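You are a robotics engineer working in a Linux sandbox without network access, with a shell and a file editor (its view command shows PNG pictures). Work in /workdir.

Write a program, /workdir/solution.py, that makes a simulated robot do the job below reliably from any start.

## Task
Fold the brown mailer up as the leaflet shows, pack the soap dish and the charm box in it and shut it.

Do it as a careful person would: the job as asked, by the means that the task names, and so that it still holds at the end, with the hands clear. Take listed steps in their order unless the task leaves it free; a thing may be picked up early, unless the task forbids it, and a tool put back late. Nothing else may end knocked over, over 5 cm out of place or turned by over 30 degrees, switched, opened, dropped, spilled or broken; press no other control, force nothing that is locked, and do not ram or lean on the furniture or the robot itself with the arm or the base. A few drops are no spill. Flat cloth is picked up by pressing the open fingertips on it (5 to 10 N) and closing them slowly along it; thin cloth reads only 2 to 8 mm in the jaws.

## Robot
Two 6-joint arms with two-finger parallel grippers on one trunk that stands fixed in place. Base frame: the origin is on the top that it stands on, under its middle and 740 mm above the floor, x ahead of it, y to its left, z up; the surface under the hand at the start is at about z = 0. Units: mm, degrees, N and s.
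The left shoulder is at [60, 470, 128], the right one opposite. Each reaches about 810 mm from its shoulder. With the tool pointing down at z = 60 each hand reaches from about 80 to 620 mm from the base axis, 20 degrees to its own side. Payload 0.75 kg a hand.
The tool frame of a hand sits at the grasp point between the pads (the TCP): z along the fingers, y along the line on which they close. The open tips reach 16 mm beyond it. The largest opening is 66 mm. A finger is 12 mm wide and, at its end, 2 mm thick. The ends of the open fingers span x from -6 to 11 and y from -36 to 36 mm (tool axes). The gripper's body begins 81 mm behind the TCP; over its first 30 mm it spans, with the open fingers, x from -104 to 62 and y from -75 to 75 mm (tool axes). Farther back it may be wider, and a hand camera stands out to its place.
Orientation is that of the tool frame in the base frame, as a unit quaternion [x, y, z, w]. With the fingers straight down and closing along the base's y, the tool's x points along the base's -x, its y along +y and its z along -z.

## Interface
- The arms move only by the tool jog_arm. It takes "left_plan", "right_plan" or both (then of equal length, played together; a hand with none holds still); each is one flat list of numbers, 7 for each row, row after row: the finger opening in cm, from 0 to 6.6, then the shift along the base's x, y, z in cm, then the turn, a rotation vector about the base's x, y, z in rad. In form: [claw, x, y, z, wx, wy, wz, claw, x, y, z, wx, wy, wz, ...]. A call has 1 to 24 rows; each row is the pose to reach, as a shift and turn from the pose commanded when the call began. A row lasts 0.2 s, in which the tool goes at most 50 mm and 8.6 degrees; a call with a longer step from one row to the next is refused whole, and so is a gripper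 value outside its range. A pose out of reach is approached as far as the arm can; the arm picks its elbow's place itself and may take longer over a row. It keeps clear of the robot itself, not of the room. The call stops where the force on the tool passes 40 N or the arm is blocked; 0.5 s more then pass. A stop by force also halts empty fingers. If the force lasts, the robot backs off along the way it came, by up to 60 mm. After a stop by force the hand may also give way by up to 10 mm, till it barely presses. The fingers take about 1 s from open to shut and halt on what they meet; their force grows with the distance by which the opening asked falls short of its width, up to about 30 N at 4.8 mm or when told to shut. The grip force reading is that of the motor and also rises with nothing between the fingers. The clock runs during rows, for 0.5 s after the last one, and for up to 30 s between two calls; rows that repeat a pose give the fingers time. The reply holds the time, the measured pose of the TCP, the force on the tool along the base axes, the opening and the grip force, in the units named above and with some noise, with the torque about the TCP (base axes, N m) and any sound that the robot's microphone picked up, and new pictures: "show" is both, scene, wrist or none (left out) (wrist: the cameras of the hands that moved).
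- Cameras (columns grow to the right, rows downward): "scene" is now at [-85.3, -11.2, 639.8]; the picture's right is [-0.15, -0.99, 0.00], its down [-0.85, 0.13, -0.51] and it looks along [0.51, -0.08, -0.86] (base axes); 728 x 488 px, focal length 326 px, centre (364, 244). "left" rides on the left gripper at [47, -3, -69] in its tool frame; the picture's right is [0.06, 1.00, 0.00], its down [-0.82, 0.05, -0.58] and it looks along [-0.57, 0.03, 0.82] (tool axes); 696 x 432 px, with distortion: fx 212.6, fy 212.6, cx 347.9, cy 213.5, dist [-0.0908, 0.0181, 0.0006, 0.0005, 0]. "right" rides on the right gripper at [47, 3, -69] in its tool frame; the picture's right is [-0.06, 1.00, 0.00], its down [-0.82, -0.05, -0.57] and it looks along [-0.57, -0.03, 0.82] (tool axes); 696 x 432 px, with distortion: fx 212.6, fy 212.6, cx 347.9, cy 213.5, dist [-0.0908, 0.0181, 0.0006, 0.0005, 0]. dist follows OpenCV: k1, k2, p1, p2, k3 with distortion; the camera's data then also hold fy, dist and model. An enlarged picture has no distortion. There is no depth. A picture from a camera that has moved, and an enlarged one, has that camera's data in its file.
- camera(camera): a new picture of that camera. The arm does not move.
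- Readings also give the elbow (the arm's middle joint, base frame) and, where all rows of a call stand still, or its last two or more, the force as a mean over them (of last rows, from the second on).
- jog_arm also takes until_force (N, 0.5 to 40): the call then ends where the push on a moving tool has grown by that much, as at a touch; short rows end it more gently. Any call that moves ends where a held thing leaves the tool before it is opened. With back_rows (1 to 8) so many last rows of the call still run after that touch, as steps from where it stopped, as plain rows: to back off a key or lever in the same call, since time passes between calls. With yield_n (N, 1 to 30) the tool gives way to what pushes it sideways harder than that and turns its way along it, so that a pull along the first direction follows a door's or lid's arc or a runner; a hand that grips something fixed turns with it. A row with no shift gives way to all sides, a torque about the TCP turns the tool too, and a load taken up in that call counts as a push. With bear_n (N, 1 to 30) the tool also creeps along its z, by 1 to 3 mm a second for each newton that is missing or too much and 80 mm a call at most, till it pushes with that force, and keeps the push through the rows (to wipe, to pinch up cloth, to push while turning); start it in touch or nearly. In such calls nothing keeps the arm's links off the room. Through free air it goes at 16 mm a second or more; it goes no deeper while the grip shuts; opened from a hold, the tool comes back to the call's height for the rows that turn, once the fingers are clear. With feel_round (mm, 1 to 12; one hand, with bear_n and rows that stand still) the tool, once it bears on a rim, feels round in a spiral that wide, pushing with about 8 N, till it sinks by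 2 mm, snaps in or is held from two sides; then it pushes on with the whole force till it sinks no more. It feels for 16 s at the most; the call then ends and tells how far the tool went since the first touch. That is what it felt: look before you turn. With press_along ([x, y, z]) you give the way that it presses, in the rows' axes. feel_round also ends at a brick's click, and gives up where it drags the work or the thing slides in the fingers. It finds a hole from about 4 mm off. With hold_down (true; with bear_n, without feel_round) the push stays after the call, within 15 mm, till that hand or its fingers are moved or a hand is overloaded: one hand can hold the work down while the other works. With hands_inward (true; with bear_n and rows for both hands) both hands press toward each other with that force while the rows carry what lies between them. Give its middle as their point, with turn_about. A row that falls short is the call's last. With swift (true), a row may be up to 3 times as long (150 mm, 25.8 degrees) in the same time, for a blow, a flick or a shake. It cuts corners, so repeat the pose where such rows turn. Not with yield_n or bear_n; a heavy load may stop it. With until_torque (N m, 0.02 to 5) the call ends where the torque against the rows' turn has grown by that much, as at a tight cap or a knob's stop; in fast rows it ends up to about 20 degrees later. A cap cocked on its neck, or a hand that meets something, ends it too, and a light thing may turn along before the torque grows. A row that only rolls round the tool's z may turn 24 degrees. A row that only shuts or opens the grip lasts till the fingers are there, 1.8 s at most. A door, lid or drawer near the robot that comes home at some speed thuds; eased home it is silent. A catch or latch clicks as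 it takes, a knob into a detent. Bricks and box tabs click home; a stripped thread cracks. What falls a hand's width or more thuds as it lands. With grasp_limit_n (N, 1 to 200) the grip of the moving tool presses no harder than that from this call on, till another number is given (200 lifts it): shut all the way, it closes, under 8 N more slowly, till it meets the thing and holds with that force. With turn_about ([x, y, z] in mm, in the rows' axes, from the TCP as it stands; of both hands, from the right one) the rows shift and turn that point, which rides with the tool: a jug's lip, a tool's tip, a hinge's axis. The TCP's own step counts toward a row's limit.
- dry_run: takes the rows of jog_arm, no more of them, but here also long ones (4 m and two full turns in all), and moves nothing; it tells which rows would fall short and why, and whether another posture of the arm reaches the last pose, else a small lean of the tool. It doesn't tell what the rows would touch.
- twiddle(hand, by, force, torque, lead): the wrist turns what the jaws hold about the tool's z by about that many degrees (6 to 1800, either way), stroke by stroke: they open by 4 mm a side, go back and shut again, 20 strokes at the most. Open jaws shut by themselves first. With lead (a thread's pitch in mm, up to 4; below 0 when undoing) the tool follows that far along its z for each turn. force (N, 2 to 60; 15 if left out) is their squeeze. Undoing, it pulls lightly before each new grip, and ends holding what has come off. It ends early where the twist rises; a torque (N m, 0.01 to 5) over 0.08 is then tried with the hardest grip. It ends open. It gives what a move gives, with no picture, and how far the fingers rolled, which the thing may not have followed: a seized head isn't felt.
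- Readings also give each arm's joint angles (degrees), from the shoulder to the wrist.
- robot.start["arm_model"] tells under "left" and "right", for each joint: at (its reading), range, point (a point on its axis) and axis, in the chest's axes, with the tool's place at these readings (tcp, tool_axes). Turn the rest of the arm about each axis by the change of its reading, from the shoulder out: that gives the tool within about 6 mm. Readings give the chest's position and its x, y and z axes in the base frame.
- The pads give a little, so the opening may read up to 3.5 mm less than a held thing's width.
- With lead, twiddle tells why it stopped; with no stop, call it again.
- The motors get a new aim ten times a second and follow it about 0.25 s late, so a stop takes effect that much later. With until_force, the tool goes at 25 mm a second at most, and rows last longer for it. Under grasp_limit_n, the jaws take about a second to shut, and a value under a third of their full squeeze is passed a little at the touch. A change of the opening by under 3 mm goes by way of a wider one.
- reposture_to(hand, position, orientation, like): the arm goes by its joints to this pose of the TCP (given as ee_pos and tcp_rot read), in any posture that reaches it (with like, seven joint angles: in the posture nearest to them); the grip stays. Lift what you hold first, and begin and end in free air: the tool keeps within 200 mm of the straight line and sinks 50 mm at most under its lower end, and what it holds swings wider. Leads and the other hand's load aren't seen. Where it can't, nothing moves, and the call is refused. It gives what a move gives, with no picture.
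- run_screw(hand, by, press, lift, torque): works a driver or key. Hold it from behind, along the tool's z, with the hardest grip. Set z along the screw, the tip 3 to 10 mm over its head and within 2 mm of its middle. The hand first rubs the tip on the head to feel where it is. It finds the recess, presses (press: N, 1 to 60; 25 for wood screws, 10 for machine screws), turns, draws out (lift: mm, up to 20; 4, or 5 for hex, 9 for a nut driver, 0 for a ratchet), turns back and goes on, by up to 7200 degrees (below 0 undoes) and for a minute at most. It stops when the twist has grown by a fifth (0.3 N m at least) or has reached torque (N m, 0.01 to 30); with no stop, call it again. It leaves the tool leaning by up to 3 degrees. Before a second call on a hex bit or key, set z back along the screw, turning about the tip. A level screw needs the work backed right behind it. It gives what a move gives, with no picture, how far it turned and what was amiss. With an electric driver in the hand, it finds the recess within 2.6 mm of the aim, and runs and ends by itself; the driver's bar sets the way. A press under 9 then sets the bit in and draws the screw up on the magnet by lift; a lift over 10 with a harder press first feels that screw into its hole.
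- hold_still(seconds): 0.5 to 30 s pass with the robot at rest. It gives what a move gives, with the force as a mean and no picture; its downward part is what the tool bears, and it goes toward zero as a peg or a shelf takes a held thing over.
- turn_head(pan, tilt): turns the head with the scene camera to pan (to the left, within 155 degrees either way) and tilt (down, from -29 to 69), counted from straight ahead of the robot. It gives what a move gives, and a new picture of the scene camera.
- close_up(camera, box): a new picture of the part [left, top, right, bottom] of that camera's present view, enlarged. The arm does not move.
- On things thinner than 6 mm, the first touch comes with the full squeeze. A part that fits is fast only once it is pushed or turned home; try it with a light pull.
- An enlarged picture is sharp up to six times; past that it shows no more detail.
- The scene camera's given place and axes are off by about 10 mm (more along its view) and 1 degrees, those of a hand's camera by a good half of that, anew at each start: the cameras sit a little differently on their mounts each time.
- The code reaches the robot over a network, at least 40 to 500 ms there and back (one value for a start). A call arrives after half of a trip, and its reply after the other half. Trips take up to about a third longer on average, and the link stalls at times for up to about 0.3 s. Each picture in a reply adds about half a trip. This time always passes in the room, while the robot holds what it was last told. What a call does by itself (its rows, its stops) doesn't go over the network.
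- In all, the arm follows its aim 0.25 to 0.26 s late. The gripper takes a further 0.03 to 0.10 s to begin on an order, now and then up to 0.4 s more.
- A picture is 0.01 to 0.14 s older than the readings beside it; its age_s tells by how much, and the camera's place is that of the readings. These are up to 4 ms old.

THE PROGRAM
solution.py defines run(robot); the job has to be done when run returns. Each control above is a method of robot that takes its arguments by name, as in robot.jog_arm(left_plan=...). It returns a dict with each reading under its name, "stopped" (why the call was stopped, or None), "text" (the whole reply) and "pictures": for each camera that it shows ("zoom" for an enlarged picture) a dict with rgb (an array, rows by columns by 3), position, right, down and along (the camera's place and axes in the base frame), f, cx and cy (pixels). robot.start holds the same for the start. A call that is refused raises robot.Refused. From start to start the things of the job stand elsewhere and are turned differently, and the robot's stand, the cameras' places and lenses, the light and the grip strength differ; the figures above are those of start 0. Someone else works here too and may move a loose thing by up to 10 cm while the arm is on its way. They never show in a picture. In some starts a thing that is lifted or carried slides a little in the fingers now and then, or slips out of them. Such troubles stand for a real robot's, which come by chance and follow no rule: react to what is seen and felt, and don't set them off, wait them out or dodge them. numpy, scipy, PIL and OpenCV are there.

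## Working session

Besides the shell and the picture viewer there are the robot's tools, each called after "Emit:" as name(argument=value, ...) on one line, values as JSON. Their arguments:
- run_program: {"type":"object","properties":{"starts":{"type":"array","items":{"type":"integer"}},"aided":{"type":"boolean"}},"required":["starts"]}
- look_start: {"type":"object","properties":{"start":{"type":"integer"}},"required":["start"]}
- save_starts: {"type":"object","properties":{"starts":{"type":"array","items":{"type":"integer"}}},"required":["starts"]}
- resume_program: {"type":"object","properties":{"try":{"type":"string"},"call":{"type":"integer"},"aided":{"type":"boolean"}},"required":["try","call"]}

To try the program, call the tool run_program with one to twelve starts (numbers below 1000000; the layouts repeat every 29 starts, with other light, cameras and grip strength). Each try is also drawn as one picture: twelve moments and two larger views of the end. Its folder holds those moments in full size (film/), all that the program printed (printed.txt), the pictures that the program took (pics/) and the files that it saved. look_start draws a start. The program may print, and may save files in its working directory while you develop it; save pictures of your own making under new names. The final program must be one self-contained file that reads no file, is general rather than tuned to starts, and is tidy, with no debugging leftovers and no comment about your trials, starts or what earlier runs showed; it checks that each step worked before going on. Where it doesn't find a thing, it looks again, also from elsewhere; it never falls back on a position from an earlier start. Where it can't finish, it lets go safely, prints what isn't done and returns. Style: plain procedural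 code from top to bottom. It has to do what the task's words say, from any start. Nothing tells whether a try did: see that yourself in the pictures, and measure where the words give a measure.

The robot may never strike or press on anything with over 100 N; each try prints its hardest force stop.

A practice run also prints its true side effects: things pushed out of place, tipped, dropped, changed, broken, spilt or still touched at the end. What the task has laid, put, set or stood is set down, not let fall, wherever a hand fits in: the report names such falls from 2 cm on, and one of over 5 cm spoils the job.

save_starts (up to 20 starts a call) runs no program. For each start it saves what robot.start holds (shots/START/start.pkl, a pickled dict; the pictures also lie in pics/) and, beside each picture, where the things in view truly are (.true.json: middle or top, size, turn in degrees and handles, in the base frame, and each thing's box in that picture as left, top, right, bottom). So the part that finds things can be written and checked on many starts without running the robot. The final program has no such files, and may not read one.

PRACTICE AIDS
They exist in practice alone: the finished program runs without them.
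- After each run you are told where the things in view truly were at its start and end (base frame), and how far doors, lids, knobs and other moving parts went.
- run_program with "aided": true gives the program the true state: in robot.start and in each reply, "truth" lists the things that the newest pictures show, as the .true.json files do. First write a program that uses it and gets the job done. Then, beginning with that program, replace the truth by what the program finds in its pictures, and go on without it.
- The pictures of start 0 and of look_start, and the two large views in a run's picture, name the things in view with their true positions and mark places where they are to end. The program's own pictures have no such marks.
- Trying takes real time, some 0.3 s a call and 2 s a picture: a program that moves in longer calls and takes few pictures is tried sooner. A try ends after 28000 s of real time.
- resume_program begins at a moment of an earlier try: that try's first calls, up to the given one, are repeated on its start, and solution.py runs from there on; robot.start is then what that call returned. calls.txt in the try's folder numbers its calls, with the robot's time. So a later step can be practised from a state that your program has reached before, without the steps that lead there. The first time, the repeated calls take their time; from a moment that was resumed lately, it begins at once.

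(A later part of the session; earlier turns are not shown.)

Emit:
run_program(starts=[203,209,210,185,190,196,200,205,212,218])

```text
start 203: the program ran to its end; ended at 990 s after 584 calls; force stops 0; side effects: none; picture: runs/111_start203/film.png
truly, at the start (base frame, mm): brown mailer middle [99.0, -143.0, 2.0], turned -97.0 degrees; soap dish middle [310.0, -415.0, 9.0], turned 176.0 degrees; brown mailer inside top [103.0, -143.0, 3.0], turned -97.0 degrees; charm box middle [183.0, 131.0, 9.0], turned -167.0 degrees; marbled canister middle [555.0, 495.0, 55.0], turned -89.0 degrees; marbled canister middle [565.0, 380.0, 55.0], turned -98.0 degrees; folded teal t-shirt middle [355.0, 656.0, 30.0], turned -89.0 degrees; folded teal t-shirt middle [361.0, 662.0, 10.0], turned -91.0 degrees; pen pot middle [560.0, 250.0, 49.0], turned -90.0 degrees; brown mailer right lid wing middle [257.0, -261.0, 2.0], turned to 0.0 degrees (shut 90.0, open 0.0); brown mailer right back ear middle [170.0, -262.0, 2.0], turned to 0.0 degrees (shut 90.0, open 0.0); brown mailer tuck flap middle [348.0, -173.0, 2.0], turned to -0.0 degrees (shut 90.0, open 0.0); brown mailer right inner wall middle [77.0, -324.0, 2.0], turned to 0.0 degrees (shut 90.0, open 0.0); brown mailer lid middle [268.0, -163.0, 2.0], turned to -0.0 degrees (shut 90.0, open 0.0); brown mailer right wall top middle [81.0, -292.0, 2.0], turned to 0.0 degrees (shut 90.0, open 0.0); brown mailer right outer wall middle [85.0, -260.0, 2.0], turned to -0.0 degrees (shut 90.0, open 0.0)
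truly, at the end (base frame, mm): brown mailer left wall top middle [139.0, -85.0, 61.0], turned to 85.3 degrees (shut 90.0, open 0.0); brown mailer right wall top middle [143.0, 85.0, 61.0], turned to 84.4 degrees (shut 90.0, open 0.0); brown mailer left outer wall middle [139.0, -89.0, 31.0], turned to 89.5 degrees (shut 90.0, open 0.0); brown mailer right outer wall middle [143.0, 88.0, 31.0], turned to 89.6 degrees (shut 90.0, open 0.0); brown mailer left inner wall middle [139.0, -82.0, 32.0], turned to 94.0 degrees (shut 90.0, open 0.0); brown mailer left lid wing middle [139.0, -76.0, 37.0], turned to 92.5 degrees (shut 90.0, open 0.0); brown mailer right inner wall middle [143.0, 81.0, 32.0], turned to 94.9 degrees (shut 90.0, open 0.0); brown mailer right lid wing middle [142.0, 74.0, 37.0], turned to 96.6 degrees (shut 90.0, open 0.0); brown mailer lid middle [141.0, 0.0, 58.0], turned to 91.1 degrees (shut 90.0, open 0.0); brown mailer front wall middle [198.0, -1.0, 31.0], turned to 89.1 degrees (shut 90.0, open 0.0); brown mailer tuck flap middle [195.0, -1.0, 30.0], turned to 88.5 degrees (shut 90.0, open 0.0); brown mailer back wall middle [85.0, 1.0, 31.0], turned to 91.3 degrees (shut 90.0, open 0.0); leaflet middle [504.0, -131.0, 133.0], turned -94.0 degrees; pen pot middle [560.0, 250.0, 49.0], turned -90.0 degrees; marbled canister middle [565.0, 380.0, 55.0], turned -98.0 degrees; tape dispenser middle [535.0, -470.0, 36.0], turned -102.0 degrees
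truly, parts that move: brown mailer right lid wing turns from 90 (shut) to 0 (open) degrees: 0 at the start, 0 to 164.8 on the way, 96.6 at the end; brown mailer right back ear turns from 90 (shut) to 0 (open) degrees: 0 at the start, -24.5 to 146.1 on the way, 89.5 at the end; brown mailer tuck flap turns from 90 (shut) to 0 (open) degrees: -0 at the start, -0.1 to 131.3 on the way, 88.5 at the end; brown mailer right inner wall turns from 90 (shut) to 0 (open) degrees: 0 at the start, 0 to 109.2 on the way, 94.9 at the end; brown mailer lid turns from 90 (shut) to 0 (open) degrees: -0 at the start, -4.5 to 91.1 on the way, 91.1 at the end; brown mailer right wall top turns from 90 (shut) to 0 (open) degrees: 0 at the start, 0 to 98 on the way, 84.4 at the end; brown mailer right outer wall turns from 90 (shut) to 0 (open) degrees: -0 at the start, -0 to 90.4 on the way, 89.6 at the end; brown mailer back wall turns from 90 (shut) to 0 (open) degrees: -0 at the start, -0.1 to 146.7 on the way, 91.3 at the end
The mailer is folded, packed and shut.

start 209: the program ran to its end; ended at 1076 s after 577 calls; force stops 0; side effects: none; picture: runs/111_start209/film.png
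truly, at the start (base frame, mm): brown mailer middle [167.0, 60.0, 2.0], turned -51.0 degrees; soap dish middle [65.0, -316.0, 9.0], turned 140.0 degrees; brown mailer inside top [170.0, 62.0, 3.0], turned -51.0 degrees; charm box middle [143.0, 325.0, 9.0], turned 36.0 degrees; brown mailer right wall top middle [261.0, -58.0, 2.0], turned to 0.0 degrees (shut 90.0, open 0.0); brown mailer right inner wall middle [281.0, -83.0, 2.0], turned to 0.0 degrees (shut 90.0, open 0.0); brown mailer right outer wall middle [241.0, -32.0, 2.0], turned to -0.0 degrees (shut 90.0, open 0.0); pen pot middle [560.0, 350.0, 49.0], turned -90.0 degrees; brown mailer right back ear middle [301.0, 27.0, 2.0], turned to 0.0 degrees (shut 90.0, open 0.0); marbled canister middle [565.0, 480.0, 55.0], turned -98.0 degrees; brown mailer right front ear middle [169.0, -79.0, 2.0], turned to -0.0 degrees (shut 90.0, open 0.0); leaflet middle [510.0, 13.0, 133.0], turned -93.0 degrees; brown mailer tuck flap middle [362.0, 217.0, 2.0], turned to -0.0 degrees (shut 90.0, open 0.0); brown mailer right lid wing middle [362.0, 90.0, 2.0], turned to 0.0 degrees (shut 90.0, open 0.0); brown mailer back wall middle [234.0, 114.0, 2.0], turned to -0.0 degrees (shut 90.0, open 0.0); brown mailer front wall middle [100.0, 6.0, 2.0], turned to 0.0 degrees (shut 90.0, open 0.0)
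truly, at the end (base frame, mm): brown mailer left wall top middle [184.0, -85.0, 61.0], turned to 85.8 degrees (shut 90.0, open 0.0); brown mailer right wall top middle [176.0, 85.0, 61.0], turned to 86.0 degrees (shut 90.0, open 0.0); brown mailer left outer wall middle [184.0, -88.0, 31.0], turned to 89.5 degrees (shut 90.0, open 0.0); brown mailer left inner wall middle [183.0, -81.0, 32.0], turned to 93.5 degrees (shut 90.0, open 0.0); brown mailer right outer wall middle [176.0, 88.0, 31.0], turned to 89.5 degrees (shut 90.0, open 0.0); brown mailer left lid wing middle [183.0, -73.0, 37.0], turned to 100.9 degrees (shut 90.0, open 0.0); brown mailer right inner wall middle [176.0, 81.0, 32.0], turned to 93.3 degrees (shut 90.0, open 0.0); brown mailer right lid wing middle [176.0, 75.0, 37.0], turned to 95.9 degrees (shut 90.0, open 0.0); brown mailer lid middle [180.0, 0.0, 58.0], turned to 91.1 degrees (shut 90.0, open 0.0); brown mailer front wall middle [237.0, 3.0, 31.0], turned to 89.1 degrees (shut 90.0, open 0.0); brown mailer tuck flap middle [234.0, 2.0, 30.0], turned to 88.5 degrees (shut 90.0, open 0.0); brown mailer back wall middle [124.0, -2.0, 31.0], turned to 91.3 degrees (shut 90.0, open 0.0); tape dispenser middle [535.0, -370.0, 36.0], turned -102.0 degrees; leaflet middle [510.0, 13.0, 133.0], turned -93.0 degrees; pen pot middle [560.0, 350.0, 49.0], turned -90.0 degrees; marbled canister middle [565.0, 480.0, 55.0], turned -98.0 degrees
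truly, parts that move: brown mailer right wall top turns from 90 (shut) to 0 (open) degrees: 0 at the start, 0 to 98.1 on the way, 86 at the end; brown mailer right inner wall turns from 90 (shut) to 0 (open) degrees: 0 at the start, 0 to 110.5 on the way, 93.3 at the end; brown mailer right outer wall turns from 90 (shut) to 0 (open) degrees: -0 at the start, -0 to 90.4 on the way, 89.5 at the end; brown mailer right back ear turns from 90 (shut) to 0 (open) degrees: 0 at the start, -25.2 to 146.8 on the way, 89.5 at the end; brown mailer right front ear turns from 90 (shut) to 0 (open) degrees: -0 at the start, -32.5 to 151.6 on the way, 89.5 at the end; brown mailer tuck flap turns from 90 (shut) to 0 (open) degrees: -0 at the start, -0.8 to 115.9 on the way, 88.5 at the end; brown mailer right lid wing turns from 90 (shut) to 0 (open) degrees: 0 at the start, -27.6 to 162 on the way, 95.9 at the end; brown mailer back wall turns from 90 (shut) to 0 (open) degrees: -0 at the start, -0 to 146.9 on the way, 91.3 at the end
The mailer is folded, packed and shut.

start 210: the program ran to its end; ended at 905 s after 472 calls; force stops 0; side effects: none; picture: runs/111_start210/film.png
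truly, at the start (base frame, mm): brown mailer middle [118.0, -41.0, 2.0], turned 92.0 degrees; soap dish middle [221.0, 286.0, 9.0], turned -80.0 degrees; brown mailer inside top [114.0, -41.0, 3.0], turned 92.0 degrees; charm box middle [30.0, -337.0, 9.0], turned -8.0 degrees; brown mailer right front ear middle [199.0, 71.0, 2.0], turned to -0.0 degrees (shut 90.0, open 0.0); brown mailer front wall middle [204.0, -39.0, 2.0], turned to 0.0 degrees (shut 90.0, open 0.0); brown mailer left front ear middle [206.0, -149.0, 2.0], turned to -0.0 degrees (shut 90.0, open 0.0); brown mailer right outer wall middle [115.0, 77.0, 2.0], turned to -0.0 degrees (shut 90.0, open 0.0); brown mailer right wall top middle [114.0, 109.0, 2.0], turned to 0.0 degrees (shut 90.0, open 0.0); brown mailer left inner wall middle [124.0, -224.0, 2.0], turned to 0.0 degrees (shut 90.0, open 0.0); brown mailer right inner wall middle [113.0, 142.0, 2.0], turned to 0.0 degrees (shut 90.0, open 0.0); brown mailer left wall top middle [123.0, -192.0, 2.0], turned to 0.0 degrees (shut 90.0, open 0.0); brown mailer left outer wall middle [122.0, -159.0, 2.0], turned to -0.0 degrees (shut 90.0, open 0.0); brown mailer right back ear middle [30.0, 66.0, 2.0], turned to 0.0 degrees (shut 90.0, open 0.0); brown mailer back wall middle [32.0, -44.0, 2.0], turned to -0.0 degrees (shut 90.0, open 0.0); brown mailer left back ear middle [37.0, -154.0, 2.0], turned to 0.0 degrees (shut 90.0, open 0.0)
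truly, at the end (base frame, mm): brown mailer middle [205.0, -1.0, 2.0], turned 92.0 degrees; brown mailer left wall top middle [208.0, -86.0, 61.0], turned to 86.1 degrees (shut 90.0, open 0.0); brown mailer right wall top middle [202.0, 84.0, 61.0], turned to 86.2 degrees (shut 90.0, open 0.0); brown mailer left outer wall middle [208.0, -90.0, 31.0], turned to 89.5 degrees (shut 90.0, open 0.0); brown mailer left inner wall middle [208.0, -83.0, 32.0], turned to 93.2 degrees (shut 90.0, open 0.0); brown mailer right outer wall middle [202.0, 87.0, 31.0], turned to 89.5 degrees (shut 90.0, open 0.0); brown mailer left lid wing middle [207.0, -76.0, 37.0], turned to 96.5 degrees (shut 90.0, open 0.0); brown mailer right inner wall middle [202.0, 80.0, 32.0], turned to 93.1 degrees (shut 90.0, open 0.0); brown mailer right lid wing middle [202.0, 75.0, 37.0], turned to 92.2 degrees (shut 90.0, open 0.0); brown mailer lid middle [205.0, -1.0, 58.0], turned to 91.1 degrees (shut 90.0, open 0.0); brown mailer front wall middle [262.0, 1.0, 31.0], turned to 89.1 degrees (shut 90.0, open 0.0); brown mailer back wall middle [149.0, -3.0, 31.0], turned to 91.3 degrees (shut 90.0, open 0.0)
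truly, parts that move: brown mailer right front ear turns from 90 (shut) to 0 (open) degrees: -0 at the start, -28 to 151.9 on the way, 89.5 at the end; brown mailer front wall turns from 90 (shut) to 0 (open) degrees: 0 at the start, 0 to 148.6 on the way, 89.1 at the end; brown mailer left front ear turns from 90 (shut) to 0 (open) degrees: -0 at the start, -28 to 154.2 on the way, 89.5 at the end; brown mailer right outer wall turns from 90 (shut) to 0 (open) degrees: -0 at the start, -0 to 90.4 on the way, 89.5 at the end; brown mailer right wall top turns from 90 (shut) to 0 (open) degrees: 0 at the start, 0 to 98.3 on the way, 86.2 at the end; brown mailer left inner wall turns from 90 (shut) to 0 (open) degrees: 0 at the start, -0.1 to 110.1 on the way, 93.2 at the end; brown mailer right inner wall turns from 90 (shut) to 0 (open) degrees: 0 at the start, 0 to 109.9 on the way, 93.1 at the end; brown mailer left wall top turns from 90 (shut) to 0 (open) degrees: 0 at the start, 0 to 98.2 on the way, 86.1 at the end
The mailer is folded, packed and shut.

start 185: the program ran to its end; ended at 901 s after 462 calls; force stops 0; side effects: none; picture: runs/111_start185/film.png
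truly, at the start (base frame, mm): brown mailer middle [165.0, -61.0, 2.0], turned 62.0 degrees; soap dish middle [177.0, 260.0, 9.0], turned 11.0 degrees; brown mailer inside top [161.0, -59.0, 3.0], turned 62.0 degrees; charm box middle [150.0, -346.0, 9.0], turned -155.0 degrees; brown mailer right front ear middle [291.0, -3.0, 2.0], turned to -0.0 degrees (shut 90.0, open 0.0); brown mailer right outer wall middle [220.0, 44.0, 2.0], turned to -0.0 degrees (shut 90.0, open 0.0); brown mailer right wall top middle [235.0, 73.0, 2.0], turned to 0.0 degrees (shut 90.0, open 0.0); brown mailer right inner wall middle [250.0, 102.0, 2.0], turned to 0.0 degrees (shut 90.0, open 0.0); brown mailer front wall middle [241.0, -100.0, 2.0], turned to 0.0 degrees (shut 90.0, open 0.0); brown mailer right back ear middle [141.0, 76.0, 2.0], turned to 0.0 degrees (shut 90.0, open 0.0); brown mailer back wall middle [89.0, -21.0, 2.0], turned to -0.0 degrees (shut 90.0, open 0.0); brown mailer left front ear middle [189.0, -197.0, 2.0], turned to -0.0 degrees (shut 90.0, open 0.0); brown mailer left outer wall middle [110.0, -165.0, 2.0], turned to -0.0 degrees (shut 90.0, open 0.0); brown mailer right lid wing middle [59.0, 106.0, 2.0], turned to 0.0 degrees (shut 90.0, open 0.0); brown mailer lid middle [14.0, 19.0, 2.0], turned to -0.0 degrees (shut 90.0, open 0.0); brown mailer left wall top middle [95.0, -194.0, 2.0], turned to -0.0 degrees (shut 90.0, open 0.0)
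truly, at the end (base frame, mm): brown mailer middle [232.0, -4.0, 2.0], turned 92.0 degrees; brown mailer left wall top middle [235.0, -89.0, 61.0], turned to 85.6 degrees (shut 90.0, open 0.0); brown mailer right wall top middle [229.0, 81.0, 61.0], turned to 85.6 degrees (shut 90.0, open 0.0); brown mailer left outer wall middle [235.0, -92.0, 31.0], turned to 89.5 degrees (shut 90.0, open 0.0); brown mailer right outer wall middle [229.0, 85.0, 31.0], turned to 89.5 degrees (shut 90.0, open 0.0); brown mailer left inner wall middle [235.0, -85.0, 32.0], turned to 93.7 degrees (shut 90.0, open 0.0); brown mailer right inner wall middle [230.0, 78.0, 32.0], turned to 93.7 degrees (shut 90.0, open 0.0); brown mailer left lid wing middle [229.0, -77.0, 37.0], turned to 101.3 degrees (shut 90.0, open 0.0); brown mailer right lid wing middle [224.0, 71.0, 37.0], turned to 95.2 degrees (shut 90.0, open 0.0); brown mailer lid middle [227.0, -4.0, 58.0], turned to 96.1 degrees (shut 90.0, open 0.0); brown mailer front wall middle [288.0, -2.0, 31.0], turned to 90.8 degrees (shut 90.0, open 0.0); brown mailer tuck flap middle [284.0, -2.0, 30.0], turned to 82.9 degrees (shut 90.0, open 0.0); brown mailer back wall middle [174.0, -6.0, 31.0], turned to 86.3 degrees (shut 90.0, open 0.0)
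truly, parts that move: brown mailer right front ear turns from 90 (shut) to 0 (open) degrees: -0 at the start, -35 to 154.2 on the way, 89.5 at the end; brown mailer right outer wall turns from 90 (shut) to 0 (open) degrees: -0 at the start, -0 to 90.5 on the way, 89.5 at the end; brown mailer right wall top turns from 90 (shut) to 0 (open) degrees: 0 at the start, 0 to 98.1 on the way, 85.6 at the end; brown mailer right inner wall turns from 90 (shut) to 0 (open) degrees: 0 at the start, 0 to 109.2 on the way, 93.7 at the end; brown mailer front wall turns from 90 (shut) to 0 (open) degrees: 0 at the start, -0.1 to 150.2 on the way, 90.8 at the end; brown mailer right back ear turns from 90 (shut) to 0 (open) degrees: 0 at the start, -25.5 to 147 on the way, 89.5 at the end; brown mailer back wall turns from 90 (shut) to 0 (open) degrees: -0 at the start, -0.1 to 147.1 on the way, 86.3 at the end; brown mailer left front ear turns from 90 (shut) to 0 (open) degrees: -0 at the start, -35 to 150.6 on the way, 89.5 at the end
The mailer is folded, packed and shut.

start 190: the program ran to its end; ended at 971 s after 457 calls; force stops 0; side effects: none; picture: runs/111_start190/film.png
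truly, at the start (base frame, mm): brown mailer middle [215.0, -18.0, 2.0], turned 88.0 degrees; soap dish middle [146.0, 312.0, 9.0], turned -58.0 degrees; brown mailer inside top [211.0, -18.0, 3.0], turned 88.0 degrees; charm box middle [223.0, -353.0, 9.0], turned 34.0 degrees; brown mailer right front ear middle [303.0, 89.0, 2.0], turned to -0.0 degrees (shut 90.0, open 0.0); brown mailer front wall middle [301.0, -21.0, 2.0], turned to 0.0 degrees (shut 90.0, open 0.0); brown mailer right outer wall middle [219.0, 100.0, 2.0], turned to -0.0 degrees (shut 90.0, open 0.0); brown mailer right wall top middle [219.0, 132.0, 2.0], turned to 0.0 degrees (shut 90.0, open 0.0); brown mailer right inner wall middle [220.0, 165.0, 2.0], turned to 0.0 degrees (shut 90.0, open 0.0); brown mailer left front ear middle [296.0, -131.0, 2.0], turned to -0.0 degrees (shut 90.0, open 0.0); brown mailer left inner wall middle [210.0, -201.0, 2.0], turned to 0.0 degrees (shut 90.0, open 0.0); brown mailer left wall top middle [211.0, -169.0, 2.0], turned to 0.0 degrees (shut 90.0, open 0.0); brown mailer left outer wall middle [212.0, -136.0, 2.0], turned to -0.0 degrees (shut 90.0, open 0.0); brown mailer right back ear middle [134.0, 94.0, 2.0], turned to 0.0 degrees (shut 90.0, open 0.0); brown mailer left back ear middle [127.0, -126.0, 2.0], turned to 0.0 degrees (shut 90.0, open 0.0); brown mailer back wall middle [129.0, -16.0, 2.0], turned to -0.0 degrees (shut 90.0, open 0.0)
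truly, at the end (base frame, mm): brown mailer left wall top middle [238.0, -86.0, 61.0], turned to 84.9 degrees (shut 90.0, open 0.0); brown mailer right wall top middle [237.0, 85.0, 61.0], turned to 86.3 degrees (shut 90.0, open 0.0); brown mailer left outer wall middle [238.0, -89.0, 31.0], turned to 89.5 degrees (shut 90.0, open 0.0); brown mailer right outer wall middle [237.0, 88.0, 31.0], turned to 89.5 degrees (shut 90.0, open 0.0); brown mailer left inner wall middle [238.0, -82.0, 32.0], turned to 94.4 degrees (shut 90.0, open 0.0); brown mailer right inner wall middle [237.0, 81.0, 32.0], turned to 93.0 degrees (shut 90.0, open 0.0); brown mailer left lid wing middle [236.0, -73.0, 37.0], turned to 102.2 degrees (shut 90.0, open 0.0); brown mailer right lid wing middle [235.0, 74.0, 37.0], turned to 95.5 degrees (shut 90.0, open 0.0); brown mailer lid middle [235.0, 0.0, 58.0], turned to 93.0 degrees (shut 90.0, open 0.0); brown mailer front wall middle [294.0, 0.0, 31.0], turned to 89.4 degrees (shut 90.0, open 0.0); brown mailer tuck flap middle [291.0, 0.0, 30.0], turned to 86.3 degrees (shut 90.0, open 0.0); brown mailer back wall middle [181.0, -1.0, 31.0], turned to 89.4 degrees (shut 90.0, open 0.0)
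truly, parts that move: brown mailer right front ear turns from 90 (shut) to 0 (open) degrees: -0 at the start, -34.6 to 154.5 on the way, 89.5 at the end; brown mailer front wall turns from 90 (shut) to 0 (open) degrees: 0 at the start, 0 to 150.2 on the way, 89.4 at the end; brown mailer right outer wall turns from 90 (shut) to 0 (open) degrees: -0 at the start, -0 to 90.5 on the way, 89.5 at the end; brown mailer right wall top turns from 90 (shut) to 0 (open) degrees: 0 at the start, 0 to 97.6 on the way, 86.3 at the end; brown mailer right inner wall turns from 90 (shut) to 0 (open) degrees: 0 at the start, 0 to 108 on the way, 93 at the end; brown mailer left front ear turns from 90 (shut) to 0 (open) degrees: -0 at the start, -34.6 to 151.4 on the way, 89.5 at the end; brown mailer left inner wall turns from 90 (shut) to 0 (open) degrees: 0 at the start, 0 to 109.1 on the way, 94.4 at the end; brown mailer left wall top turns from 90 (shut) to 0 (open) degrees: 0 at the start, 0 to 90.6 on the way, 84.9 at the end
The mailer is folded, packed and shut.

start 196: the program ran to its end; ended at 931 s after 444 calls; force stops 0; side effects: none; picture: runs/111_start196/film.png
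truly, at the start (base frame, mm): brown mailer middle [238.0, -16.0, 2.0], turned 79.0 degrees; soap dish middle [270.0, 337.0, 9.0], turned 162.0 degrees; brown mailer inside top [234.0, -15.0, 3.0], turned 79.0 degrees; charm box middle [94.0, -293.0, 9.0], turned 88.0 degrees; brown mailer left front ear middle [300.0, -141.0, 2.0], turned to -0.0 degrees (shut 90.0, open 0.0); brown mailer left outer wall middle [215.0, -132.0, 2.0], turned to -0.0 degrees (shut 90.0, open 0.0); brown mailer front wall middle [322.0, -33.0, 2.0], turned to 0.0 degrees (shut 90.0, open 0.0); brown mailer left wall top middle [209.0, -164.0, 2.0], turned to 0.0 degrees (shut 90.0, open 0.0); brown mailer left inner wall middle [202.0, -196.0, 2.0], turned to 0.0 degrees (shut 90.0, open 0.0); brown mailer right front ear middle [343.0, 75.0, 2.0], turned to -0.0 degrees (shut 90.0, open 0.0); brown mailer right wall top middle [268.0, 132.0, 2.0], turned to 0.0 degrees (shut 90.0, open 0.0); brown mailer right outer wall middle [262.0, 99.0, 2.0], turned to -0.0 degrees (shut 90.0, open 0.0); brown mailer right inner wall middle [274.0, 163.0, 2.0], turned to 0.0 degrees (shut 90.0, open 0.0); brown mailer left back ear middle [134.0, -107.0, 2.0], turned to 0.0 degrees (shut 90.0, open 0.0); brown mailer back wall middle [154.0, 1.0, 2.0], turned to -0.0 degrees (shut 90.0, open 0.0); brown mailer right back ear middle [177.0, 108.0, 2.0], turned to 0.0 degrees (shut 90.0, open 0.0)
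truly, at the end (base frame, mm): brown mailer middle [237.0, -3.0, 2.0], turned 90.0 degrees; brown mailer left wall top middle [236.0, -88.0, 61.0], turned to 85.8 degrees (shut 90.0, open 0.0); brown mailer right wall top middle [237.0, 83.0, 61.0], turned to 86.1 degrees (shut 90.0, open 0.0); brown mailer left outer wall middle [236.0, -91.0, 31.0], turned to 89.5 degrees (shut 90.0, open 0.0); brown mailer right outer wall middle [237.0, 86.0, 31.0], turned to 89.5 degrees (shut 90.0, open 0.0); brown mailer left inner wall middle [236.0, -84.0, 32.0], turned to 93.5 degrees (shut 90.0, open 0.0); brown mailer left lid wing middle [236.0, -76.0, 37.0], turned to 98.5 degrees (shut 90.0, open 0.0); brown mailer right inner wall middle [237.0, 79.0, 32.0], turned to 93.2 degrees (shut 90.0, open 0.0); brown mailer right lid wing middle [237.0, 72.0, 37.0], turned to 95.7 degrees (shut 90.0, open 0.0); brown mailer lid middle [237.0, -3.0, 58.0], turned to 91.1 degrees (shut 90.0, open 0.0); brown mailer front wall middle [294.0, -3.0, 31.0], turned to 89.0 degrees (shut 90.0, open 0.0); brown mailer back wall middle [181.0, -2.0, 31.0], turned to 91.3 degrees (shut 90.0, open 0.0)
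truly, parts that move: brown mailer left front ear turns from 90 (shut) to 0 (open) degrees: -0 at the start, -31.4 to 155.5 on the way, 89.5 at the end; brown mailer left outer wall turns from 90 (shut) to 0 (open) degrees: -0 at the start, -0 to 90.4 on the way, 89.5 at the end; brown mailer front wall turns from 90 (shut) to 0 (open) degrees: 0 at the start, 0 to 149.4 on the way, 89 at the end; brown mailer left wall top turns from 90 (shut) to 0 (open) degrees: 0 at the start, 0 to 91.1 on the way, 85.8 at the end; brown mailer left inner wall turns from 90 (shut) to 0 (open) degrees: 0 at the start, 0 to 103 on the way, 93.5 at the end; brown mailer right front ear turns from 90 (shut) to 0 (open) degrees: -0 at the start, -31.4 to 152.5 on the way, 89.5 at the end; brown mailer right wall top turns from 90 (shut) to 0 (open) degrees: 0 at the start, 0 to 98 on the way, 86.1 at the end; brown mailer right outer wall turns from 90 (shut) to 0 (open) degrees: -0 at the start, -0 to 90.4 on the way, 89.5 at the end
The mailer is folded, packed and shut.

start 200: the program ran to its end; ended at 926 s after 460 calls; force stops 0; side effects: none; picture: runs/111_start200/film.png
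truly, at the start (base frame, mm): brown mailer middle [196.0, 3.0, 2.0], turned 111.0 degrees; soap dish middle [124.0, 313.0, 9.0], turned 103.0 degrees; brown mailer inside top [192.0, 2.0, 3.0], turned 111.0 degrees; charm box middle [134.0, -302.0, 9.0], turned 129.0 degrees; brown mailer left outer wall middle [238.0, -107.0, 2.0], turned to -0.0 degrees (shut 90.0, open 0.0); brown mailer left wall top middle [249.0, -138.0, 2.0], turned to 0.0 degrees (shut 90.0, open 0.0); brown mailer left inner wall middle [261.0, -168.0, 2.0], turned to 0.0 degrees (shut 90.0, open 0.0); brown mailer left front ear middle [314.0, -70.0, 2.0], turned to -0.0 degrees (shut 90.0, open 0.0); brown mailer left back ear middle [156.0, -130.0, 2.0], turned to 0.0 degrees (shut 90.0, open 0.0); brown mailer front wall middle [276.0, 33.0, 2.0], turned to 0.0 degrees (shut 90.0, open 0.0); brown mailer back wall middle [115.0, -27.0, 2.0], turned to -0.0 degrees (shut 90.0, open 0.0); brown mailer right front ear middle [236.0, 136.0, 2.0], turned to -0.0 degrees (shut 90.0, open 0.0); brown mailer left lid wing middle [71.0, -150.0, 2.0], turned to 0.0 degrees (shut 90.0, open 0.0); brown mailer lid middle [37.0, -57.0, 2.0], turned to -0.0 degrees (shut 90.0, open 0.0); brown mailer right outer wall middle [154.0, 113.0, 2.0], turned to -0.0 degrees (shut 90.0, open 0.0); brown mailer right wall top middle [143.0, 144.0, 2.0], turned to 0.0 degrees (shut 90.0, open 0.0)
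truly, at the end (base frame, mm): brown mailer middle [225.0, -5.0, 2.0], turned 91.0 degrees; brown mailer left wall top middle [226.0, -90.0, 61.0], turned to 85.6 degrees (shut 90.0, open 0.0); brown mailer right wall top middle [224.0, 80.0, 61.0], turned to 85.5 degrees (shut 90.0, open 0.0); brown mailer left outer wall middle [226.0, -93.0, 31.0], turned to 89.5 degrees (shut 90.0, open 0.0); brown mailer left inner wall middle [226.0, -86.0, 32.0], turned to 93.6 degrees (shut 90.0, open 0.0); brown mailer right outer wall middle [224.0, 84.0, 31.0], turned to 89.5 degrees (shut 90.0, open 0.0); brown mailer left lid wing middle [225.0, -78.0, 37.0], turned to 100.5 degrees (shut 90.0, open 0.0); brown mailer right inner wall middle [224.0, 76.0, 32.0], turned to 93.8 degrees (shut 90.0, open 0.0); brown mailer right lid wing middle [223.0, 71.0, 37.0], turned to 93.8 degrees (shut 90.0, open 0.0); brown mailer lid middle [224.0, -5.0, 58.0], turned to 91.2 degrees (shut 90.0, open 0.0); brown mailer front wall middle [282.0, -4.0, 31.0], turned to 89.1 degrees (shut 90.0, open 0.0); brown mailer back wall middle [169.0, -6.0, 31.0], turned to 91.2 degrees (shut 90.0, open 0.0)
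truly, parts that move: brown mailer left outer wall turns from 90 (shut) to 0 (open) degrees: -0 at the start, -0 to 90.4 on the way, 89.5 at the end; brown mailer left wall top turns from 90 (shut) to 0 (open) degrees: 0 at the start, 0 to 91.1 on the way, 85.6 at the end; brown mailer left inner wall turns from 90 (shut) to 0 (open) degrees: 0 at the start, 0 to 107.9 on the way, 93.6 at the end; brown mailer left front ear turns from 90 (shut) to 0 (open) degrees: -0 at the start, -31.7 to 150 on the way, 89.5 at the end; brown mailer left back ear turns from 90 (shut) to 0 (open) degrees: 0 at the start, -22.3 to 149.5 on the way, 89.5 at the end; brown mailer front wall turns from 90 (shut) to 0 (open) degrees: 0 at the start, 0 to 149.5 on the way, 89.1 at the end; brown mailer back wall turns from 90 (shut) to 0 (open) degrees: -0 at the start, -0.1 to 145.9 on the way, 91.2 at the end; brown mailer right front ear turns from 90 (shut) to 0 (open) degrees: -0 at the start, -31.7 to 153.7 on the way, 89.5 at the end
The mailer is folded, packed and shut.

start 205: the program ran to its end; ended at 929 s after 452 calls; force stops 0; side effects: none; picture: runs/111_start205/film.png
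truly, at the start (base frame, mm): brown mailer middle [176.0, -4.0, 2.0], turned 75.0 degrees; soap dish middle [63.0, 269.0, 9.0], turned -146.0 degrees; brown mailer inside top [173.0, -3.0, 3.0], turned 75.0 degrees; charm box middle [185.0, -298.0, 9.0], turned 166.0 degrees; brown mailer left front ear middle [230.0, -132.0, 2.0], turned to -0.0 degrees (shut 90.0, open 0.0); brown mailer right front ear middle [287.0, 80.0, 2.0], turned to -0.0 degrees (shut 90.0, open 0.0); brown mailer front wall middle [259.0, -27.0, 2.0], turned to 0.0 degrees (shut 90.0, open 0.0); brown mailer left outer wall middle [146.0, -118.0, 2.0], turned to -0.0 degrees (shut 90.0, open 0.0); brown mailer right wall top middle [216.0, 141.0, 2.0], turned to 0.0 degrees (shut 90.0, open 0.0); brown mailer right outer wall middle [207.0, 110.0, 2.0], turned to -0.0 degrees (shut 90.0, open 0.0); brown mailer left wall top middle [137.0, -150.0, 2.0], turned to 0.0 degrees (shut 90.0, open 0.0); brown mailer right inner wall middle [224.0, 173.0, 2.0], turned to 0.0 degrees (shut 90.0, open 0.0); brown mailer left inner wall middle [129.0, -181.0, 2.0], turned to 0.0 degrees (shut 90.0, open 0.0); brown mailer left back ear middle [66.0, -88.0, 2.0], turned to 0.0 degrees (shut 90.0, open 0.0); brown mailer right back ear middle [123.0, 124.0, 2.0], turned to 0.0 degrees (shut 90.0, open 0.0); brown mailer back wall middle [93.0, 18.0, 2.0], turned to -0.0 degrees (shut 90.0, open 0.0)
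truly, at the end (base frame, mm): brown mailer middle [233.0, -5.0, 2.0], turned 90.0 degrees; brown mailer left wall top middle [233.0, -91.0, 61.0], turned to 85.7 degrees (shut 90.0, open 0.0); brown mailer right wall top middle [233.0, 80.0, 61.0], turned to 86.7 degrees (shut 90.0, open 0.0); brown mailer left outer wall middle [233.0, -94.0, 31.0], turned to 89.5 degrees (shut 90.0, open 0.0); brown mailer left inner wall middle [233.0, -87.0, 32.0], turned to 93.6 degrees (shut 90.0, open 0.0); brown mailer right outer wall middle [233.0, 83.0, 31.0], turned to 89.5 degrees (shut 90.0, open 0.0); brown mailer left lid wing middle [229.0, -78.0, 37.0], turned to 102.1 degrees (shut 90.0, open 0.0); brown mailer right inner wall middle [233.0, 76.0, 32.0], turned to 92.6 degrees (shut 90.0, open 0.0); brown mailer right lid wing middle [229.0, 68.0, 37.0], turned to 98.3 degrees (shut 90.0, open 0.0); brown mailer lid middle [229.0, -5.0, 58.0], turned to 94.4 degrees (shut 90.0, open 0.0); brown mailer front wall middle [289.0, -5.0, 31.0], turned to 90.8 degrees (shut 90.0, open 0.0); brown mailer tuck flap middle [285.0, -5.0, 30.0], turned to 84.8 degrees (shut 90.0, open 0.0); brown mailer back wall middle [175.0, -5.0, 31.0], turned to 88.0 degrees (shut 90.0, open 0.0)
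truly, parts that move: brown mailer left front ear turns from 90 (shut) to 0 (open) degrees: -0 at the start, -35.1 to 151.8 on the way, 89.5 at the end; brown mailer right front ear turns from 90 (shut) to 0 (open) degrees: -0 at the start, -35.1 to 153.4 on the way, 89.5 at the end; brown mailer front wall turns from 90 (shut) to 0 (open) degrees: 0 at the start, 0 to 150.3 on the way, 90.8 at the end; brown mailer left outer wall turns from 90 (shut) to 0 (open) degrees: -0 at the start, -0 to 90.4 on the way, 89.5 at the end; brown mailer right wall top turns from 90 (shut) to 0 (open) degrees: 0 at the start, 0 to 98 on the way, 86.7 at the end; brown mailer right outer wall turns from 90 (shut) to 0 (open) degrees: -0 at the start, -0 to 90.5 on the way, 89.5 at the end; brown mailer left wall top turns from 90 (shut) to 0 (open) degrees: 0 at the start, 0 to 90.8 on the way, 85.7 at the end; brown mailer right inner wall turns from 90 (shut) to 0 (open) degrees: 0 at the start, 0 to 107.9 on the way, 92.6 at the end
The mailer is folded, packed and shut.

start 212: the program ran to its end; ended at 860 s after 468 calls; force stops 0; side effects: none; picture: runs/111_start212/film.png
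truly, at the start (base frame, mm): brown mailer middle [181.0, -19.0, 2.0], turned 80.0 degrees; soap dish middle [117.0, 319.0, 9.0], turned -145.0 degrees; brown mailer inside top [177.0, -18.0, 3.0], turned 80.0 degrees; charm box middle [290.0, -229.0, 9.0], turned 122.0 degrees; brown mailer left front ear middle [245.0, -142.0, 2.0], turned to -0.0 degrees (shut 90.0, open 0.0); brown mailer front wall middle [265.0, -34.0, 2.0], turned to 0.0 degrees (shut 90.0, open 0.0); brown mailer left outer wall middle [160.0, -135.0, 2.0], turned to -0.0 degrees (shut 90.0, open 0.0); brown mailer left wall top middle [155.0, -168.0, 2.0], turned to 0.0 degrees (shut 90.0, open 0.0); brown mailer left inner wall middle [149.0, -199.0, 2.0], turned to 0.0 degrees (shut 90.0, open 0.0); brown mailer right inner wall middle [213.0, 161.0, 2.0], turned to 0.0 degrees (shut 90.0, open 0.0); brown mailer right front ear middle [283.0, 74.0, 2.0], turned to -0.0 degrees (shut 90.0, open 0.0); brown mailer right wall top middle [207.0, 130.0, 2.0], turned to 0.0 degrees (shut 90.0, open 0.0); brown mailer right outer wall middle [201.0, 97.0, 2.0], turned to -0.0 degrees (shut 90.0, open 0.0); brown mailer left back ear middle [78.0, -112.0, 2.0], turned to 0.0 degrees (shut 90.0, open 0.0); brown mailer back wall middle [96.0, -4.0, 2.0], turned to -0.0 degrees (shut 90.0, open 0.0); brown mailer right back ear middle [117.0, 104.0, 2.0], turned to 0.0 degrees (shut 90.0, open 0.0)
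truly, at the end (base frame, mm): brown mailer middle [222.0, -6.0, 2.0], turned 90.0 degrees; brown mailer right wall top middle [222.0, 79.0, 61.0], turned to 84.7 degrees (shut 90.0, open 0.0); brown mailer left wall top middle [222.0, -92.0, 61.0], turned to 85.5 degrees (shut 90.0, open 0.0); brown mailer left outer wall middle [222.0, -95.0, 31.0], turned to 89.5 degrees (shut 90.0, open 0.0); brown mailer right outer wall middle [222.0, 82.0, 31.0], turned to 89.5 degrees (shut 90.0, open 0.0); brown mailer left inner wall middle [222.0, -88.0, 32.0], turned to 93.8 degrees (shut 90.0, open 0.0); brown mailer right inner wall middle [222.0, 75.0, 32.0], turned to 94.6 degrees (shut 90.0, open 0.0); brown mailer right lid wing middle [220.0, 69.0, 37.0], turned to 94.9 degrees (shut 90.0, open 0.0); brown mailer left lid wing middle [221.0, -80.0, 37.0], turned to 98.7 degrees (shut 90.0, open 0.0); brown mailer lid middle [221.0, -6.0, 58.0], turned to 92.3 degrees (shut 90.0, open 0.0); brown mailer front wall middle [279.0, -6.0, 31.0], turned to 90.0 degrees (shut 90.0, open 0.0); brown mailer tuck flap middle [275.0, -6.0, 30.0], turned to 87.1 degrees (shut 90.0, open 0.0); brown mailer back wall middle [166.0, -7.0, 31.0], turned to 90.1 degrees (shut 90.0, open 0.0)
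truly, parts that move: brown mailer left front ear turns from 90 (shut) to 0 (open) degrees: -0 at the start, -33.6 to 152 on the way, 89.5 at the end; brown mailer front wall turns from 90 (shut) to 0 (open) degrees: 0 at the start, 0 to 150 on the way, 90 at the end; brown mailer left outer wall turns from 90 (shut) to 0 (open) degrees: -0 at the start, -0 to 90.5 on the way, 89.5 at the end; brown mailer left wall top turns from 90 (shut) to 0 (open) degrees: 0 at the start, 0 to 91.2 on the way, 85.5 at the end; brown mailer left inner wall turns from 90 (shut) to 0 (open) degrees: 0 at the start, 0 to 107 on the way, 93.8 at the end; brown mailer right inner wall turns from 90 (shut) to 0 (open) degrees: 0 at the start, 0 to 111 on the way, 94.6 at the end; brown mailer right front ear turns from 90 (shut) to 0 (open) degrees: -0 at the start, -33.6 to 155.4 on the way, 89.5 at the end; brown mailer right wall top turns from 90 (shut) to 0 (open) degrees: 0 at the start, 0 to 97.8 on the way, 84.7 at the end
The mailer is folded, packed and shut.

start 218: the program ran to its end; ended at 859 s after 467 calls; force stops 0; side effects: none; picture: runs/111_start218/film.png
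truly, at the start (base frame, mm): brown mailer middle [171.0, 98.0, 2.0], turned 108.0 degrees; soap dish middle [226.0, 423.0, 9.0], turned -32.0 degrees; brown mailer inside top [167.0, 96.0, 3.0], turned 108.0 degrees; charm box middle [127.0, -322.0, 9.0], turned 50.0 degrees; brown mailer left front ear middle [286.0, 20.0, 2.0], turned to -0.0 degrees (shut 90.0, open 0.0); brown mailer left outer wall middle [208.0, -14.0, 2.0], turned to -0.0 degrees (shut 90.0, open 0.0); brown mailer left wall top middle [218.0, -45.0, 2.0], turned to 0.0 degrees (shut 90.0, open 0.0); brown mailer front wall middle [252.0, 125.0, 2.0], turned to 0.0 degrees (shut 90.0, open 0.0); brown mailer left inner wall middle [228.0, -76.0, 2.0], turned to 0.0 degrees (shut 90.0, open 0.0); brown mailer left back ear middle [125.0, -33.0, 2.0], turned to 0.0 degrees (shut 90.0, open 0.0); brown mailer back wall middle [89.0, 71.0, 2.0], turned to -0.0 degrees (shut 90.0, open 0.0); brown mailer right front ear middle [217.0, 229.0, 2.0], turned to -0.0 degrees (shut 90.0, open 0.0); brown mailer right outer wall middle [134.0, 210.0, 2.0], turned to -0.0 degrees (shut 90.0, open 0.0); brown mailer left lid wing middle [39.0, -50.0, 2.0], turned to 0.0 degrees (shut 90.0, open 0.0); brown mailer right wall top middle [123.0, 241.0, 2.0], turned to 0.0 degrees (shut 90.0, open 0.0); brown mailer right back ear middle [56.0, 175.0, 2.0], turned to 0.0 degrees (shut 90.0, open 0.0)
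truly, at the end (base frame, mm): brown mailer middle [242.0, 0.0, 2.0], turned 91.0 degrees; brown mailer left wall top middle [243.0, -86.0, 61.0], turned to 84.5 degrees (shut 90.0, open 0.0); brown mailer right wall top middle [241.0, 85.0, 61.0], turned to 86.8 degrees (shut 90.0, open 0.0); brown mailer left outer wall middle [243.0, -89.0, 31.0], turned to 89.6 degrees (shut 90.0, open 0.0); brown mailer right outer wall middle [241.0, 88.0, 31.0], turned to 89.5 degrees (shut 90.0, open 0.0); brown mailer left inner wall middle [243.0, -82.0, 32.0], turned to 94.8 degrees (shut 90.0, open 0.0); brown mailer right inner wall middle [241.0, 81.0, 32.0], turned to 92.5 degrees (shut 90.0, open 0.0); brown mailer left lid wing middle [242.0, -73.0, 37.0], turned to 102.0 degrees (shut 90.0, open 0.0); brown mailer right lid wing middle [240.0, 74.0, 37.0], turned to 96.0 degrees (shut 90.0, open 0.0); brown mailer lid middle [241.0, 0.0, 58.0], turned to 91.1 degrees (shut 90.0, open 0.0); brown mailer front wall middle [299.0, 0.0, 31.0], turned to 89.1 degrees (shut 90.0, open 0.0); brown mailer back wall middle [186.0, -1.0, 31.0], turned to 91.3 degrees (shut 90.0, open 0.0)
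truly, parts that move: brown mailer left front ear turns from 90 (shut) to 0 (open) degrees: -0 at the start, -28.2 to 148.7 on the way, 89.5 at the end; brown mailer left outer wall turns from 90 (shut) to 0 (open) degrees: -0 at the start, -0 to 90.4 on the way, 89.6 at the end; brown mailer left wall top turns from 90 (shut) to 0 (open) degrees: 0 at the start, 0 to 91.6 on the way, 84.5 at the end; brown mailer front wall turns from 90 (shut) to 0 (open) degrees: 0 at the start, 0 to 148.7 on the way, 89.1 at the end; brown mailer left inner wall turns from 90 (shut) to 0 (open) degrees: 0 at the start, 0 to 109.7 on the way, 94.8 at the end; brown mailer left back ear turns from 90 (shut) to 0 (open) degrees: 0 at the start, -27.8 to 148.1 on the way, 89.5 at the end; brown mailer back wall turns from 90 (shut) to 0 (open) degrees: -0 at the start, -0.1 to 147.9 on the way, 91.3 at the end; brown mailer right front ear turns from 90 (shut) to 0 (open) degrees: -0 at the start, -28.2 to 152.9 on the way, 89.5 at the end
The mailer is folded, packed and shut.
```

```bash
cd /workdir && md5sum solution.py && cat ends.py && python3 ends.py 111 && for d in runs/111_*; do echo $d; cat $d/printed.txt; done
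```

```text
583bb76232f5c4a303e4bf030cf42103  solution.py
# python3 ends.py RUN : the last look inside, and the end as both the scene camera and a hand see it
import sys,glob,json,numpy as np
from PIL import Image,ImageDraw
run=int(sys.argv[1]);tiles=[]
for d in sorted(glob.glob('runs/%03d_start*'%run),key=lambda s:int(s.split('start')[1])):
    rs=sorted(glob.glob(d+'/pics/*_right.json'),key=lambda s:int(s.split('/')[-1].split('_')[0]))
    ins=[r for r in rs[10:] if abs(json.load(open(r))['position'][1])<130]
    ss=sorted(glob.glob(d+'/pics/*_scene.png'),key=lambda s:int(s.split('/')[-1].split('_')[0]))
    a=Image.open((ins[-1] if ins else rs[-1])[:-4]+'png').convert('RGB').crop((200,0,500,230)).resize((260,200))
    b=Image.open(ss[-1]).convert('RGB').crop((264,170,464,324)).resize((260,200),Image.LANCZOS)
    c=Image.open(rs[-1][:-4]+'png').convert('RGB').crop((380,0,680,230)).resize((260,200))
    t=Image.new('RGB',(780,200));[t.paste(x,(260*k,0)) for k,x in enumerate((a,b,c))]
    ImageDraw.Draw(t).text((3,3),d,fill=(255,255,0));tiles.append(t)
M=Image.new('RGB',(1560,200*((len(tiles)+1)//2)))
for k,t in enumerate(tiles): M.paste(t,(780*(k%2),200*(k//2)))
M.save('v/ends.png')
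runs/111_start185
The mailer is folded, packed and shut.
runs/111_start190
The mailer is folded, packed and shut.
runs/111_start196
The mailer is folded, packed and shut.
runs/111_start200
The mailer is folded, packed and shut.
runs/111_start203
The mailer is folded, packed and shut.
runs/111_start205
The mailer is folded, packed and shut.
runs/111_start209
The mailer is folded, packed and shut.
runs/111_start210
The mailer is folded, packed and shut.
runs/111_start212
The mailer is folded, packed and shut.
runs/111_start218
The mailer is folded, packed and shut.
```

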